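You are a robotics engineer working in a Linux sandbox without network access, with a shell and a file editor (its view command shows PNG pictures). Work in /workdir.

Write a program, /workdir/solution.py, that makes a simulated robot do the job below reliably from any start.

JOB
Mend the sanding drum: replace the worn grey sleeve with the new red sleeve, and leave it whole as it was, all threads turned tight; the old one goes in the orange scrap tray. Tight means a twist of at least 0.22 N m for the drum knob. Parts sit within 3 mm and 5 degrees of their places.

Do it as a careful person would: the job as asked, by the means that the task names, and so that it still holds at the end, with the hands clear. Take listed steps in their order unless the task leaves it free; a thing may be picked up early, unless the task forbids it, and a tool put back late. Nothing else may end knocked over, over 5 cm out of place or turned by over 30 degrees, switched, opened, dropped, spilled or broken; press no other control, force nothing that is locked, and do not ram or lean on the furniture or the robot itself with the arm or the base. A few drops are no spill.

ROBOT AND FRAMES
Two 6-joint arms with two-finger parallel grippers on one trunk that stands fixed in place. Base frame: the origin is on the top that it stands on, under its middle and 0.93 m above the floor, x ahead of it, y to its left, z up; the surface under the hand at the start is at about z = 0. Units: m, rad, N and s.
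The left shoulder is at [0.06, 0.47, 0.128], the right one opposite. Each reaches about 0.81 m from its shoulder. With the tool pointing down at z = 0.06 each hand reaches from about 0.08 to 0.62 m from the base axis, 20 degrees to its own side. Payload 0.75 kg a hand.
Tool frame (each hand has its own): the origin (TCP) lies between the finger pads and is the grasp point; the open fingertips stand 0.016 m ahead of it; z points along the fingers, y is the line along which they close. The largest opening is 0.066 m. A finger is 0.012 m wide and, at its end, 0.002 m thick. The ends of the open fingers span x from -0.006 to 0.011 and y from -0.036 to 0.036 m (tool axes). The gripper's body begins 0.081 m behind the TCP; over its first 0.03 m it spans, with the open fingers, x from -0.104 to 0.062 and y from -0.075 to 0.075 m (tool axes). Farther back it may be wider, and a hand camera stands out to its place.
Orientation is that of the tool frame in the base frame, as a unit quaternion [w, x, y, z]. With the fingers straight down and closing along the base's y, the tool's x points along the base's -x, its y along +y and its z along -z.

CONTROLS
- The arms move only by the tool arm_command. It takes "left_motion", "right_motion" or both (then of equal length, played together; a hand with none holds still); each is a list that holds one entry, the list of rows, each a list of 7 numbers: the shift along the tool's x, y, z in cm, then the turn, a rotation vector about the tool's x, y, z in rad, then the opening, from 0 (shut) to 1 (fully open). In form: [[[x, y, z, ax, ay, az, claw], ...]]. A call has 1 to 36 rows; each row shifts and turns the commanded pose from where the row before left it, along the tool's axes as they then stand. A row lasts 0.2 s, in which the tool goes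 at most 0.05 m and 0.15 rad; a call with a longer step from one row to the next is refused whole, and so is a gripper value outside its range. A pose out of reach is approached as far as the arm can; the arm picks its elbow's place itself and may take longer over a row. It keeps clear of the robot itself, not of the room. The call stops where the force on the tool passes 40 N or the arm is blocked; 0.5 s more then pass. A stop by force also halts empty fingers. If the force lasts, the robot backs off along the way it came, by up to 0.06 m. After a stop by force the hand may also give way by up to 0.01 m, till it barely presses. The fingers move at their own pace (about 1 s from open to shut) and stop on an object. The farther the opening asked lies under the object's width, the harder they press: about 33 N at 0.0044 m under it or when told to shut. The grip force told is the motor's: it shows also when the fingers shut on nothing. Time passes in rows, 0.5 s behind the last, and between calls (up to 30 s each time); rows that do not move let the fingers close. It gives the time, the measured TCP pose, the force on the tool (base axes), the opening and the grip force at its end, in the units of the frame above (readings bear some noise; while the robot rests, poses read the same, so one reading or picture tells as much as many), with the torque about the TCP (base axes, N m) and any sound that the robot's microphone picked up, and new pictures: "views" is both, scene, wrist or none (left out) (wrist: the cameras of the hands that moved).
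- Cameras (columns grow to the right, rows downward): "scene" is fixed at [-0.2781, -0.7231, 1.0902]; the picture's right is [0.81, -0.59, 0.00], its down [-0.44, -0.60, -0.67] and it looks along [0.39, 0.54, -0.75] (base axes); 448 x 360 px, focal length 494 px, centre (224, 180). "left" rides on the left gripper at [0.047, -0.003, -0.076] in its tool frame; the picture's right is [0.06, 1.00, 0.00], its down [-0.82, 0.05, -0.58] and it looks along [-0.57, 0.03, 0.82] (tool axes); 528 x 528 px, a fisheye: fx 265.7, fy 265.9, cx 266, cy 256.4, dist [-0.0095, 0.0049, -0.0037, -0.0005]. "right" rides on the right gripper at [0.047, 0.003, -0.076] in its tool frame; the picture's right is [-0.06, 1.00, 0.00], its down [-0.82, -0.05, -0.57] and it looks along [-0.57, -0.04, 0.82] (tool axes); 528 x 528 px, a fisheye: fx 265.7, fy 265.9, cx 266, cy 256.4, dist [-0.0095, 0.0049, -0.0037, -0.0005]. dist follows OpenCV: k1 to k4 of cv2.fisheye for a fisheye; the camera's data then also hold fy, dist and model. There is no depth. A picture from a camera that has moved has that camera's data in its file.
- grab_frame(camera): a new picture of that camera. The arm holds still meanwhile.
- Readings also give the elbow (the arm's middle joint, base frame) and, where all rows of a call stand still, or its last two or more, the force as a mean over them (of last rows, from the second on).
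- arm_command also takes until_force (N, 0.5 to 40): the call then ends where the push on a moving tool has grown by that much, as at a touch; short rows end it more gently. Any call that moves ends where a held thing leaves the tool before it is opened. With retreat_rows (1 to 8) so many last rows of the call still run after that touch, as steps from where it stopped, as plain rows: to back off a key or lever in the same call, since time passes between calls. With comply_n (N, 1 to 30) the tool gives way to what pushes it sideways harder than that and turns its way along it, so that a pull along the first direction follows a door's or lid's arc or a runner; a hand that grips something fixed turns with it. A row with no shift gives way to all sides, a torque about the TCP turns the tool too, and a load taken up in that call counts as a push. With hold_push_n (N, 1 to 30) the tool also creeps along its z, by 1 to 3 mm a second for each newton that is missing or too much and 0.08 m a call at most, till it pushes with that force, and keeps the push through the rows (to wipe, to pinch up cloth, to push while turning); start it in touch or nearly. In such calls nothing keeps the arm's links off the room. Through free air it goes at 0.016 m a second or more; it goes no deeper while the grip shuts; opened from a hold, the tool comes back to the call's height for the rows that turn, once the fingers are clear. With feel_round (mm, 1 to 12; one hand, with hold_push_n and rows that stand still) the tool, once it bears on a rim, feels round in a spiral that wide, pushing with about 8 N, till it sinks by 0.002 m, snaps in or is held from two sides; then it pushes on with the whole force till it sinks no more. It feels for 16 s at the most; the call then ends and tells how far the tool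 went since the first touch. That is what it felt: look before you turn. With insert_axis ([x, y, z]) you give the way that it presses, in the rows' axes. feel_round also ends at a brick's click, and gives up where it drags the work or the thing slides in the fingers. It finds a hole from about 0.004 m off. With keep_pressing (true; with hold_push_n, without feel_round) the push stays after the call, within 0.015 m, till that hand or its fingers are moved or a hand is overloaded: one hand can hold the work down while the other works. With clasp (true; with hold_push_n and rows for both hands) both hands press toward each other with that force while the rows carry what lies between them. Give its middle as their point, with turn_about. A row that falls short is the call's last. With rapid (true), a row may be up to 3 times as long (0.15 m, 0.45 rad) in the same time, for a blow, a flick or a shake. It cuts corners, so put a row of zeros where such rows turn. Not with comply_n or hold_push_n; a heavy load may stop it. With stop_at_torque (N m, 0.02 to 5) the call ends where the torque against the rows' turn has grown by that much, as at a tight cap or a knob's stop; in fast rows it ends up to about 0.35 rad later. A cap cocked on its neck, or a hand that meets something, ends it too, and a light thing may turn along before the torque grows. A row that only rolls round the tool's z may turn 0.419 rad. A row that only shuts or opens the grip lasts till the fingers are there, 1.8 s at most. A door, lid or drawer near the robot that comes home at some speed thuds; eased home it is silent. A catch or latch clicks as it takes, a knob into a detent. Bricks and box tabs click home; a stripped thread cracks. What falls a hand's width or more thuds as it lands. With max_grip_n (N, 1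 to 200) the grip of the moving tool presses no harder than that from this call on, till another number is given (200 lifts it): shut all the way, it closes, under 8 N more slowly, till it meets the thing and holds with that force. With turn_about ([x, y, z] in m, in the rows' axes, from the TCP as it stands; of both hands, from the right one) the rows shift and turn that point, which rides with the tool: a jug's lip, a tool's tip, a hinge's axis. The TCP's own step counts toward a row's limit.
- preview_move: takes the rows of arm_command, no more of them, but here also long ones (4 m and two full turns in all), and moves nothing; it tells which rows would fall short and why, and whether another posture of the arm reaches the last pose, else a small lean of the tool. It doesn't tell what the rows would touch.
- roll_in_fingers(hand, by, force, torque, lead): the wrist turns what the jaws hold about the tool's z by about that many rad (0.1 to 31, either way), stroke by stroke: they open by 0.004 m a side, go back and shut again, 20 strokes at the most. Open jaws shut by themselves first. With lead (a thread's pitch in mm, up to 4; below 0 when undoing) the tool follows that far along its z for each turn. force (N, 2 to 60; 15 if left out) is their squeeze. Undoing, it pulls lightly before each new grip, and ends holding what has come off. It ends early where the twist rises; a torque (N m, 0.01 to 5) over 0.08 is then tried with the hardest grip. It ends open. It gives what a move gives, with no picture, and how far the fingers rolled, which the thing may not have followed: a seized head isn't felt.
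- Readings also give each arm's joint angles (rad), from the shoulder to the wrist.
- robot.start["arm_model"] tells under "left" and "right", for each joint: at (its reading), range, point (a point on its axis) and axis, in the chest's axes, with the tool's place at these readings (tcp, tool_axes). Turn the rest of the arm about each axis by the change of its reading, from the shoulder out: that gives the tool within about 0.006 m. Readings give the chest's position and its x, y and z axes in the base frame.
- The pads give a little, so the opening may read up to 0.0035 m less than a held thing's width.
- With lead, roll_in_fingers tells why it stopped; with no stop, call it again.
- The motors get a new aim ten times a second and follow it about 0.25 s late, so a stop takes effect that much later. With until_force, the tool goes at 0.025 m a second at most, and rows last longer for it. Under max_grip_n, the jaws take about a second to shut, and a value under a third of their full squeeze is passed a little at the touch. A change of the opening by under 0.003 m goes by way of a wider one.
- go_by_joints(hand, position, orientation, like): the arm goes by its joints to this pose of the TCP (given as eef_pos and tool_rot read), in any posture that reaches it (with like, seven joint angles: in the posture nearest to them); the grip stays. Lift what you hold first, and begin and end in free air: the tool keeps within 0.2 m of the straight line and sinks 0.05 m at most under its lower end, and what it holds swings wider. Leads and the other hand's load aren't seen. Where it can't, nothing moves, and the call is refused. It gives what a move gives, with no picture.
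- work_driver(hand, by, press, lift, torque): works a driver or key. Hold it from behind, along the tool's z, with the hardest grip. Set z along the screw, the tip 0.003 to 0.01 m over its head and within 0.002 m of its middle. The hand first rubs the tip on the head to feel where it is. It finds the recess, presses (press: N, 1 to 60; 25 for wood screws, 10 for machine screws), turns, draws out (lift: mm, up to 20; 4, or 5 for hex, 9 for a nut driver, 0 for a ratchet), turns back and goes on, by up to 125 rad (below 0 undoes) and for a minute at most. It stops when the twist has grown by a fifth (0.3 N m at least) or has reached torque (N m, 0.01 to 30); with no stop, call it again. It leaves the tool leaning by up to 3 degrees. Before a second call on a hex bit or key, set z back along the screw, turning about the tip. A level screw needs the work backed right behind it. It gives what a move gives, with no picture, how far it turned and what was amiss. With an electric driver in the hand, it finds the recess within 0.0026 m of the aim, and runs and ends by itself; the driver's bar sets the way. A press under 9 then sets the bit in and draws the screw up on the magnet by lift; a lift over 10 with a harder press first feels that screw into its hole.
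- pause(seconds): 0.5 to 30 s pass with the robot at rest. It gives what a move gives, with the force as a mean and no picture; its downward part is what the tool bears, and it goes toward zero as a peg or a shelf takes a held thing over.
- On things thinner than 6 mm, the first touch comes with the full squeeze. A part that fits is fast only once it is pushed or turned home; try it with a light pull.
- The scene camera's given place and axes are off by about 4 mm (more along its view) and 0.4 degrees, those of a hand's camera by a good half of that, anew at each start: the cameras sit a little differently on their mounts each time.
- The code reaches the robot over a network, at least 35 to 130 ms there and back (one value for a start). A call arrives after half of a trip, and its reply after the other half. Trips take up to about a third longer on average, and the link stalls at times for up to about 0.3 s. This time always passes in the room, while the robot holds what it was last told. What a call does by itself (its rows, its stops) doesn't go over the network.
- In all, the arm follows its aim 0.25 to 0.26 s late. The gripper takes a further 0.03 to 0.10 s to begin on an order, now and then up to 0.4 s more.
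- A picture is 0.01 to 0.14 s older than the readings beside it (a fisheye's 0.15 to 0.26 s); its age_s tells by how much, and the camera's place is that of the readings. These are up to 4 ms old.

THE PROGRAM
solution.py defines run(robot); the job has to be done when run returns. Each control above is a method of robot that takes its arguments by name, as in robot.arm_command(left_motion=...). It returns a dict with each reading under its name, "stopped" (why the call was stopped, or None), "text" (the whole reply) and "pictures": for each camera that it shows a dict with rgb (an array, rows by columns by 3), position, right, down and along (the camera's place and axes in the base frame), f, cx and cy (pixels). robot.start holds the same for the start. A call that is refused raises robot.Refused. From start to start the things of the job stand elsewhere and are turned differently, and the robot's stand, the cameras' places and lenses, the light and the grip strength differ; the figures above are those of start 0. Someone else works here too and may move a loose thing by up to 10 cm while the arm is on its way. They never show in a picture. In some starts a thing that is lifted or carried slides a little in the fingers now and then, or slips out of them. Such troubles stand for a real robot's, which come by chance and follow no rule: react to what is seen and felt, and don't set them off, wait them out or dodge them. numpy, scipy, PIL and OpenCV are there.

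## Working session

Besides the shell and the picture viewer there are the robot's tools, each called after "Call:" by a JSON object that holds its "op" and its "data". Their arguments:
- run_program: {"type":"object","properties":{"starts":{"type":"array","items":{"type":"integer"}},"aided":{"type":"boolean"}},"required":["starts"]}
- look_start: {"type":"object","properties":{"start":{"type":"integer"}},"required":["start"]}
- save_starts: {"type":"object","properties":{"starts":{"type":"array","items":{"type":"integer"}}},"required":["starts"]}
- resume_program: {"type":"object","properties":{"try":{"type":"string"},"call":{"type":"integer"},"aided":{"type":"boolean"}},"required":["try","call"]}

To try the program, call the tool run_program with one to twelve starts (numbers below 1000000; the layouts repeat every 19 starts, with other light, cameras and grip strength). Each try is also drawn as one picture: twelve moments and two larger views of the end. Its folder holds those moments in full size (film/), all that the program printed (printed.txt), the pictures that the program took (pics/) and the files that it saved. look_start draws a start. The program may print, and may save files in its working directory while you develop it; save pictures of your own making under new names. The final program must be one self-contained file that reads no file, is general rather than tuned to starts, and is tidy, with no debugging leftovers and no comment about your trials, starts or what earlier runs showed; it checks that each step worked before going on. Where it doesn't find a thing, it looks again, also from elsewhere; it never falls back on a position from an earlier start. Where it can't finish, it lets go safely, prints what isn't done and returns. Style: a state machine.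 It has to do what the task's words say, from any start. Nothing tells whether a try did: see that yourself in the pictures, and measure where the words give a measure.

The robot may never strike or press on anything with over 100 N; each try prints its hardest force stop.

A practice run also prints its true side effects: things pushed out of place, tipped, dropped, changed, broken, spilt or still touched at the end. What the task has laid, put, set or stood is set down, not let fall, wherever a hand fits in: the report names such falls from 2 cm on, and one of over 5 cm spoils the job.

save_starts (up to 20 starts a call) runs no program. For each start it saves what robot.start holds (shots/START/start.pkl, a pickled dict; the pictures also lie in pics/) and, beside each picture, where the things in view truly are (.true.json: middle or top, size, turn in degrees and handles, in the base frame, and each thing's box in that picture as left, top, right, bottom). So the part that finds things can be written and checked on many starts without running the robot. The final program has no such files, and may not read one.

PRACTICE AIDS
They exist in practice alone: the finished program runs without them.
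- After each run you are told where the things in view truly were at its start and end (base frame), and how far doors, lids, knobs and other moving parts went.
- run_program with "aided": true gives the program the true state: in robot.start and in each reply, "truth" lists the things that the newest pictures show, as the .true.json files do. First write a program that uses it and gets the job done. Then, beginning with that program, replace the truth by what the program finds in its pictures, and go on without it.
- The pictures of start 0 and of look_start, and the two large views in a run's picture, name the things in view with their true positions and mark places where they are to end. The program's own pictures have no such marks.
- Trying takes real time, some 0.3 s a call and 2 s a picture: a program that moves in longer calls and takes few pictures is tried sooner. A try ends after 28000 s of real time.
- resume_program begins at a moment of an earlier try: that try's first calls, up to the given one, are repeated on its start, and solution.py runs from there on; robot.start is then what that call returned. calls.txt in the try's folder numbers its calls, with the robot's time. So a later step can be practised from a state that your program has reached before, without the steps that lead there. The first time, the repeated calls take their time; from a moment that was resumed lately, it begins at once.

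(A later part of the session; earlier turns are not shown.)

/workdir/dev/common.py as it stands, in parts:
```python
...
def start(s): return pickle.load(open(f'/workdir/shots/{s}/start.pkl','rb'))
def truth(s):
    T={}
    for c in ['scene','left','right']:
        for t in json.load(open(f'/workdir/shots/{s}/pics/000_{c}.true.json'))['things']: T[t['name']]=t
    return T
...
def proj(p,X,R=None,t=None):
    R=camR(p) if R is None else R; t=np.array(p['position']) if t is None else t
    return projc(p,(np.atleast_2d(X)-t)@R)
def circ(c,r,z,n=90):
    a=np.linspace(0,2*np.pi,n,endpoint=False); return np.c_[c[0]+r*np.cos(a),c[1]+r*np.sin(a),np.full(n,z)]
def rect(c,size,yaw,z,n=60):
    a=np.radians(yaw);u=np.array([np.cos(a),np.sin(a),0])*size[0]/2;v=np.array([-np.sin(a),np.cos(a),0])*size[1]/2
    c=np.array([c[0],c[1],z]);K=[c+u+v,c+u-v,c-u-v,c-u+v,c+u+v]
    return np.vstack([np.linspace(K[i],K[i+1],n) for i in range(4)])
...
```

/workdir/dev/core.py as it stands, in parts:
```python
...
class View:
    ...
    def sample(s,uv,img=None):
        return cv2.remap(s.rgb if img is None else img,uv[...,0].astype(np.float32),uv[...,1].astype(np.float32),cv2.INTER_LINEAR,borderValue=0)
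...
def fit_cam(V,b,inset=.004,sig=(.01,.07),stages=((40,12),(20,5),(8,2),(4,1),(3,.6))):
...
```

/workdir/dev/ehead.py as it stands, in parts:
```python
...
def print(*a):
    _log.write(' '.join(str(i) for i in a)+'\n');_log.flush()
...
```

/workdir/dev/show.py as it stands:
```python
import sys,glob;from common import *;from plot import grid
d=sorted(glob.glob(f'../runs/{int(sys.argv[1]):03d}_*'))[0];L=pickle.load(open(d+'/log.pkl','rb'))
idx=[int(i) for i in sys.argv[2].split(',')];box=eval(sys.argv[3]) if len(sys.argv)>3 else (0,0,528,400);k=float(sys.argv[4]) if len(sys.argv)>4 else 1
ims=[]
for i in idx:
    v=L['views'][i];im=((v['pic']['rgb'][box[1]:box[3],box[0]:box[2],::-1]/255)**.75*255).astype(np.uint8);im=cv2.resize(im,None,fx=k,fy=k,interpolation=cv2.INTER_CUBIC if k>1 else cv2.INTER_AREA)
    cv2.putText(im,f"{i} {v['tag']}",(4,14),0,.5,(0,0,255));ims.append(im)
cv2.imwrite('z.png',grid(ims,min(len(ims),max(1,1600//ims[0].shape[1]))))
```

View /workdir/dev/z.png

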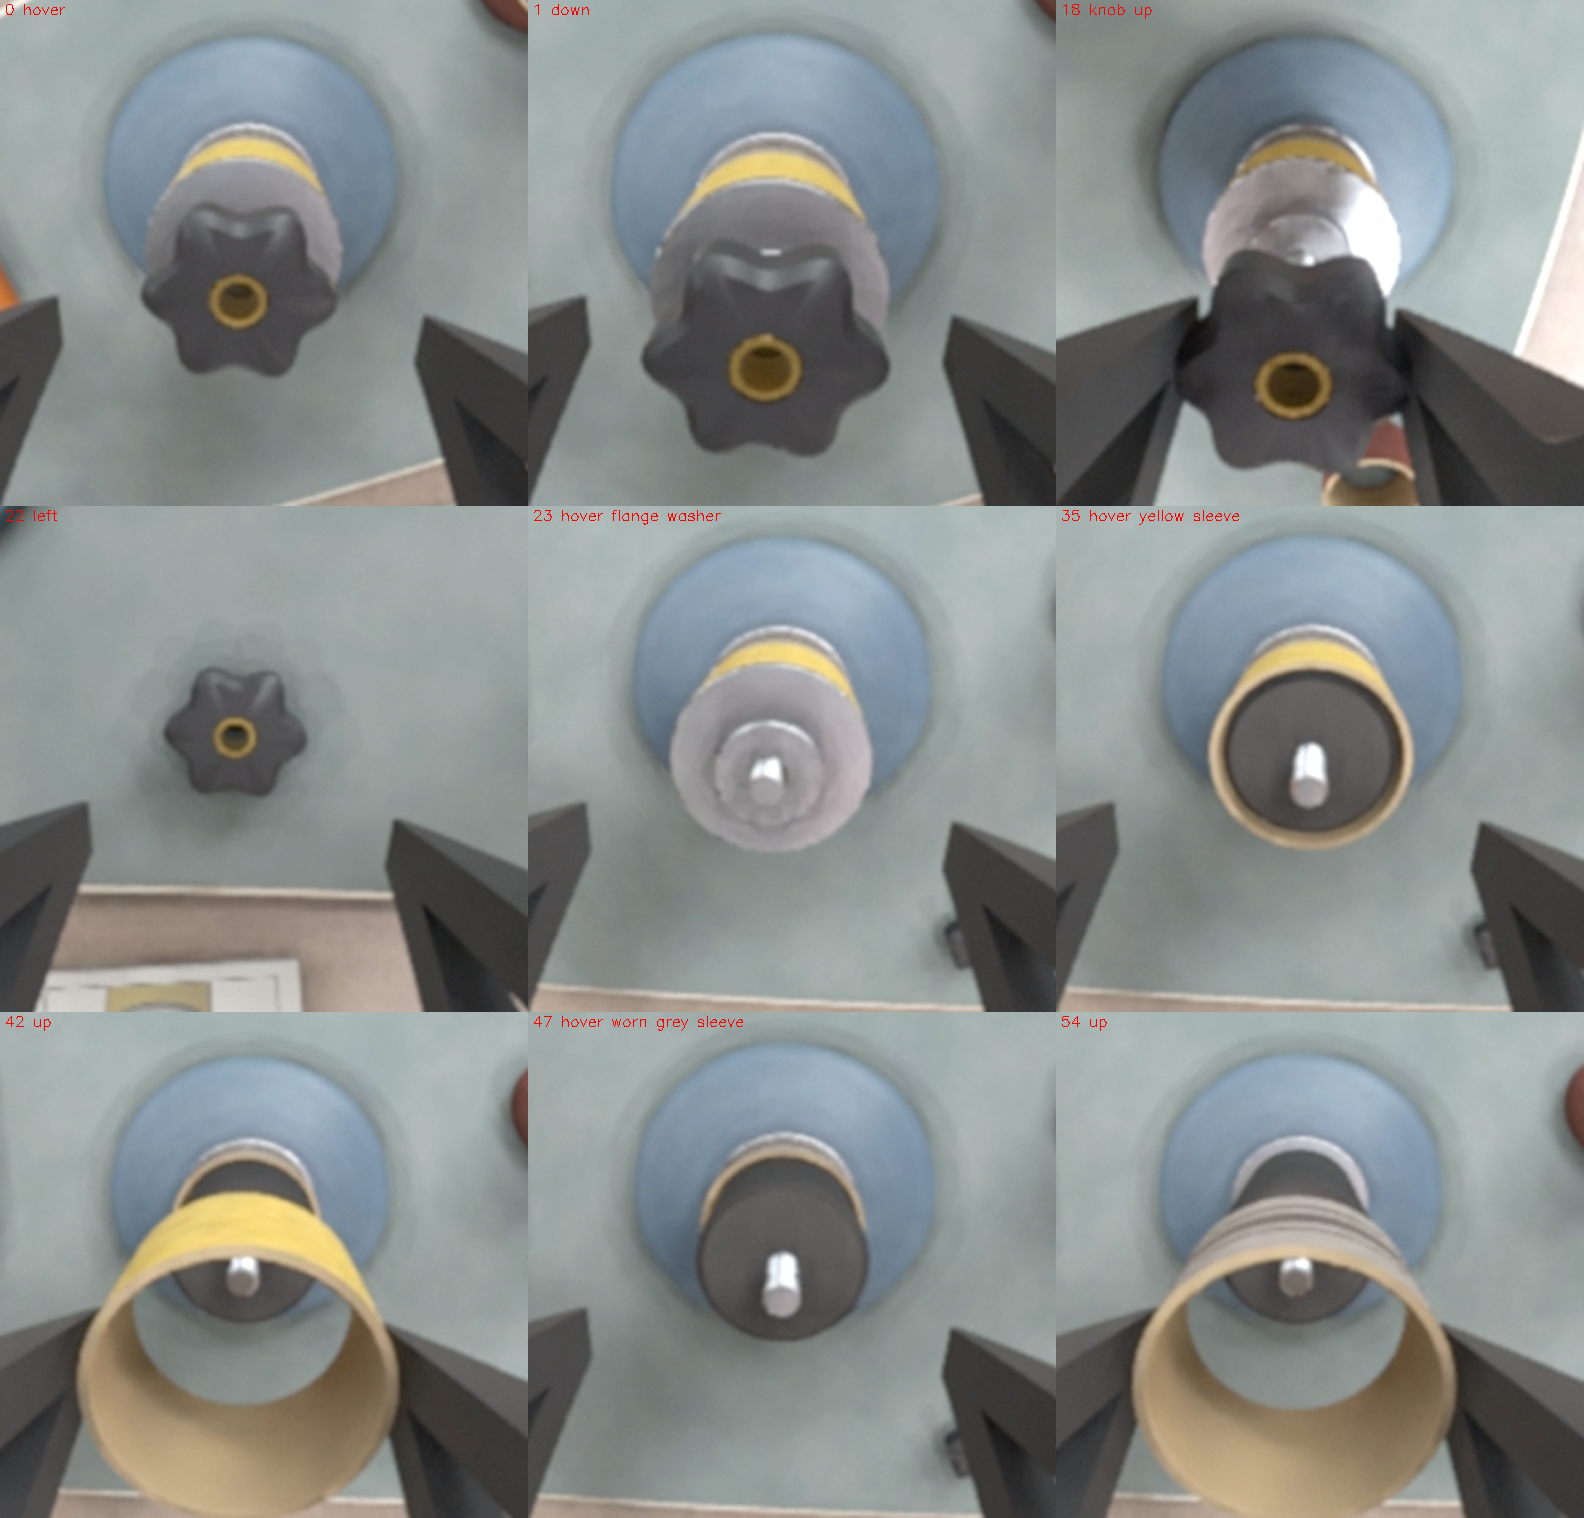

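```bash
cd /workdir/dev; cat > col.py <<'E'
from common import *;import core;from core import View,fit_cam
np.set_printoptions(linewidth=200,suppress=True,precision=2)
for s in range(19):
    st=start(s);T=truth(s)
    if 'sanding drum kit board' not in T:continue
    b=T['sanding drum kit board'];b=[*b['centre'][:2],np.radians(b['yaw'])]
    for h in('left','right'):
        V=View(st['pictures'][h])
        try:n,rms,sd=fit_cam(V,b)
        except Exception as e:continue
        if n<120:continue
        def col(P):
            uv=V.proj(P);ok=(np.hypot(*(uv-264).T)<250)&(uv[:,1]<200)&(uv[:,1]>3)
            return np.median(V.sample(uv[ok][None])[0],0) if ok.sum()>3 else np.full(3,np.nan)
        def near(c,r,z,sg=1):
            a=np.arctan2(*(V.t[:2]-c[:2])[::-1])+np.linspace(-.6,.6,12)+(sg<0)*np.pi;return np.c_[c[0]+r*np.cos(a),c[1]+r*np.sin(a),np.full(12,z)]
        mat=col(rect(b,[.58,.27],np.degrees(b[2]),.011))
        c=np.array(T['sanding drum stand']['centre']);r=np.array(T['new red sleeve']['centre']);t=T['orange scrap tray']
        f=lambda P:(lambda l:np.array([l[0]-l[1],l[2]-l[1],l.mean()]))(np.log((col(P)+4)/(mat+4)))
        print(s,h[0],n,mat.round(),'blue',f(near(c,.048,.025)),'yel',f(near(c,.0255,.104)),'grey',f(near(c,.0255,.066)),'red',f(near(r,.0255,.03)),'tan',f(near(r,.023,.04,-1)),'tray',f(circ(t['centre'],.02,.015)),'knob',f(circ(c,.011,.158)))
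E
python col.py
```

```text
0 l 175 [ 95. 106. 110.] blue [-0.1   0.17 -0.01] yel [ 0.25 -0.76  0.1 ] grey [ 0.14 -0.03 -0.2 ] red [ 0.67 -0.1  -0.99] tan [nan nan nan] tray [ 0.74 -0.67 -0.08] knob [ 0.1   0.06 -0.87]
0 r 178 [113. 123. 125.] blue [-0.08  0.16 -0.13] yel [ 0.31 -0.76 -0.43] grey [ 0.2  -0.1  -0.87] red [nan nan nan] tan [nan nan nan] tray [ 0.66 -0.5   0.04] knob [ 0.12  0.06 -0.7 ]
2 l 240 [143. 162. 165.] blue [-0.07  0.13 -0.18] yel [nan nan nan] grey [ 0.16 -0.04 -0.5 ] red [ 0.56 -0.09 -0.52] tan [ 0.27 -0.32 -0.32] tray [ 0.77 -0.77 -0.31] knob [nan nan nan]
2 r 258 [117. 121. 124.] blue [-0.19  0.15 -0.15] yel [ 0.19 -0.78 -0.24] grey [ 0.08 -0.05 -0.75] red [ 0.54 -0.1  -1.02] tan [nan nan nan] tray [ 0.64 -0.63 -0.13] knob [ 0.02  0.07 -0.79]
3 l 121 [108. 116. 110.] blue [nan nan nan] yel [nan nan nan] grey [nan nan nan] red [nan nan nan] tan [nan nan nan] tray [nan nan nan] knob [nan nan nan]
3 r 206 [104. 110. 105.] blue [-0.1   0.15 -0.23] yel [ 0.36 -0.89 -0.49] grey [ 0.22 -0.11 -0.8 ] red [ 0.62 -0.14 -0.9 ] tan [nan nan nan] tray [ 0.69 -0.6  -0.05] knob [ 0.09  0.06 -0.53]
4 l 236 [113. 122. 113.] blue [-0.06  0.15 -0.05] yel [ 0.25 -0.77  0.04] grey [ 0.17 -0.07 -0.37] red [ 0.62 -0.09 -0.37] tan [ 0.27 -0.33 -0.11] tray [ 0.77 -0.8  -0.23] knob [nan nan nan]
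4 r 257 [133. 125. 116.] blue [-0.15  0.15 -0.09] yel [ 0.16 -0.71 -0.03] grey [ 0.08 -0.08 -0.45] red [ 0.61 -0.12 -0.87] tan [ 0.24 -0.35 -0.47] tray [ 0.66 -0.72 -0.21] knob [nan nan nan]
5 r 197 [128. 135. 127.] blue [-0.13  0.17 -0.23] yel [ 0.29 -0.85 -0.41] grey [ 0.19 -0.07 -0.8 ] red [nan nan nan] tan [nan nan nan] tray [ 0.66 -0.54 -0.04] knob [ 0.1   0.06 -0.74]
6 l 162 [133. 143. 141.] blue [nan nan nan] yel [nan nan nan] grey [nan nan nan] red [nan nan nan] tan [nan nan nan] tray [nan nan nan] knob [nan nan nan]
6 r 284 [131. 142. 139.] blue [-0.08  0.15 -0.2 ] yel [ 0.31 -0.73 -0.42] grey [ 0.19 -0.11 -0.79] red [nan nan nan] tan [nan nan nan] tray [ 0.63 -0.46  0.06] knob [ 0.12  0.05 -0.67]
7 l 251 [136. 145. 142.] blue [-0.1   0.16 -0.06] yel [ 0.23 -0.74  0.02] grey [ 0.13 -0.04 -0.36] red [ 0.33 -0.14 -0.84] tan [ 0.31 -0.4  -0.81] tray [ 0.73 -0.78 -0.22] knob [ 0.09  0.05 -0.88]
7 r 256 [116. 122. 119.] blue [-0.14  0.16 -0.18] yel [ 0.27 -0.77 -0.38] grey [ 0.16 -0.08 -0.8 ] red [ 0.58 -0.12 -0.99] tan [nan nan nan] tray [ 0.68 -0.64 -0.16] knob [ 0.08  0.05 -0.69]
8 r 148 [119. 126. 116.] blue [-0.09  0.17 -0.33] yel [nan nan nan] grey [ 0.19 -0.11 -0.84] red [nan nan nan] tan [nan nan nan] tray [ 0.54 -0.32  0.2 ] knob [nan nan nan]
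9 l 199 [111. 118. 113.] blue [-0.08  0.16 -0.05] yel [ 0.27 -0.77  0.04] grey [ 0.18 -0.06 -0.34] red [ 0.65 -0.28 -1.16] tan [ 0.32 -0.41 -0.77] tray [ 0.77 -0.82 -0.25] knob [ 0.11  0.04 -0.97]
9 r 208 [122. 136. 132.] blue [-0.09  0.16 -0.15] yel [ 0.33 -0.83 -0.45] grey [ 0.21 -0.09 -0.79] red [nan nan nan] tan [nan nan nan] tray [ 0.67 -0.52 -0.01] knob [ 0.1   0.07 -0.66]
10 l 278 [176. 181. 176.] blue [-0.15  0.14 -0.02] yel [ 0.13 -0.74  0.02] grey [ 0.09 -0.05 -0.3 ] red [ 0.5  -0.09 -0.47] tan [ 0.2  -0.32 -0.36] tray [ 0.53 -0.78 -0.25] knob [ 0.03  0.05 -0.84]
10 r 221 [150. 149. 141.] blue [-0.15  0.14 -0.18] yel [ 0.26 -0.79 -0.45] grey [ 0.13 -0.1  -0.72] red [ 0.56 -0.12 -0.95] tan [ 0.29 -0.38 -0.72] tray [ 0.63 -0.67 -0.16] knob [ 0.04  0.06 -0.63]
11 l 254 [144. 145. 131.] blue [-0.09  0.15 -0.08] yel [ 0.24 -0.78 -0.  ] grey [ 0.17 -0.07 -0.49] red [ 0.57 -0.14 -1.07] tan [ 0.33 -0.39 -0.88] tray [ 0.72 -0.74 -0.23] knob [ 0.09  0.04 -0.97]
11 r 206 [121. 125. 114.] blue [-0.11  0.16 -0.13] yel [ 0.27 -0.83 -0.39] grey [ 0.17 -0.12 -0.88] red [nan nan nan] tan [nan nan nan] tray [ 0.63 -0.53  0.03] knob [ 0.06  0.06 -0.63]
13 l 245 [142. 147. 142.] blue [-0.09  0.14 -0.04] yel [ 0.24 -0.76  0.06] grey [ 0.15 -0.06 -0.44] red [ 0.16 -0.17 -0.01] tan [ 0.2  -0.26  0.04] tray [ 0.67 -0.68 -0.11] knob [nan nan nan]
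13 r 223 [132. 139. 132.] blue [-0.07  0.15 -0.08] yel [ 0.3  -0.74 -0.22] grey [ 0.17 -0.07 -0.52] red [ 0.71 -0.14 -0.93] tan [nan nan nan] tray [ 0.49 -0.32  0.21] knob [ 0.11  0.06 -0.79]
14 l 211 [111. 111. 102.] blue [-0.1   0.17 -0.12] yel [ 0.26 -0.79 -0.05] grey [ 0.18 -0.07 -0.53] red [ 0.66 -0.13 -1.02] tan [ 0.32 -0.38 -0.67] tray [nan nan nan] knob [ 0.12  0.05 -0.89]
14 r 181 [113. 124. 117.] blue [-0.15  0.17 -0.24] yel [ 0.27 -0.85 -0.43] grey [ 0.15 -0.09 -0.82] red [nan nan nan] tan [nan nan nan] tray [ 0.63 -0.53  0.05] knob [ 0.07  0.05 -0.64]
15 l 272 [138. 148. 149.] blue [-0.14  0.14 -0.01] yel [ 0.19 -0.73  0.06] grey [ 0.09 -0.03 -0.31] red [ 0.55 -0.09 -0.58] tan [ 0.2  -0.31 -0.21] tray [ 0.66 -0.71 -0.16] knob [ 0.05  0.05 -0.87]
15 r 222 [167. 153. 147.] blue [-0.24  0.16 -0.09] yel [ 0.13 -0.71 -0.28] grey [ 0.03 -0.07 -0.71] red [ 0.41 -0.08 -0.73] tan [ 0.13 -0.32 -0.53] tray [ 0.5  -0.61 -0.12] knob [-0.04  0.06 -0.6 ]
16 l 231 [106. 111. 106.] blue [-0.07  0.16  0.03] yel [ 0.25 -0.72  0.15] grey [ 0.15 -0.04 -0.29] red [ 0.24 -0.17 -0.63] tan [ 0.32 -0.37 -0.65] tray [ 0.76 -0.77 -0.16] knob [ 0.11  0.05 -1.03]
16 r 223 [128. 126. 124.] blue [-0.16  0.16 -0.11] yel [ 0.17 -0.67 -0.  ] grey [ 0.06 -0.05 -0.47] red [ 0.65 -0.13 -1.09] tan [ 0.23 -0.35 -0.64] tray [ 0.67 -0.71 -0.17] knob [nan nan nan]
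17 l 203 [141. 143. 137.] blue [-0.09  0.14 -0.06] yel [ 0.23 -0.78  0.01] grey [ 0.17 -0.04 -0.46] red [ 0.57 -0.09 -0.52] tan [ 0.27 -0.31 -0.31] tray [ 0.71 -0.76 -0.23] knob [ 0.1   0.04 -0.98]
17 r 221 [139. 150. 149.] blue [-0.09  0.15 -0.23] yel [ 0.31 -0.74 -0.5 ] grey [ 0.2  -0.09 -0.79] red [ 0.71 -0.13 -1.09] tan [nan nan nan] tray [ 0.68 -0.6  -0.13] knob [ 0.11  0.04 -0.79]
18 l 222 [106. 110. 107.] blue [-0.11  0.17 -0.15] yel [ 0.29 -0.74 -0.31] grey [ 0.15 -0.08 -0.75] red [ 0.6  -0.11 -1.  ] tan [ 0.3  -0.38 -0.86] tray [ 0.74 -0.79 -0.13] knob [ 0.08  0.05 -0.64]
18 r 230 [107. 109. 109.] blue [-0.18  0.16 -0.28] yel [nan nan nan] grey [ 0.1  -0.09 -0.8 ] red [nan nan nan] tan [nan nan nan] tray [ 0.63 -0.61 -0.04] knob [nan nan nan]
```

```bash
cd /workdir/dev; python show.py 8 19,31,43,55 "(170,40,370,290)" 2.0; cp z.png z1.png; python show.py 8 21,22,32,34,44,46 "(150,60,390,290)" 2.2; cp z.png z2.png
```

```text
(no output)
```

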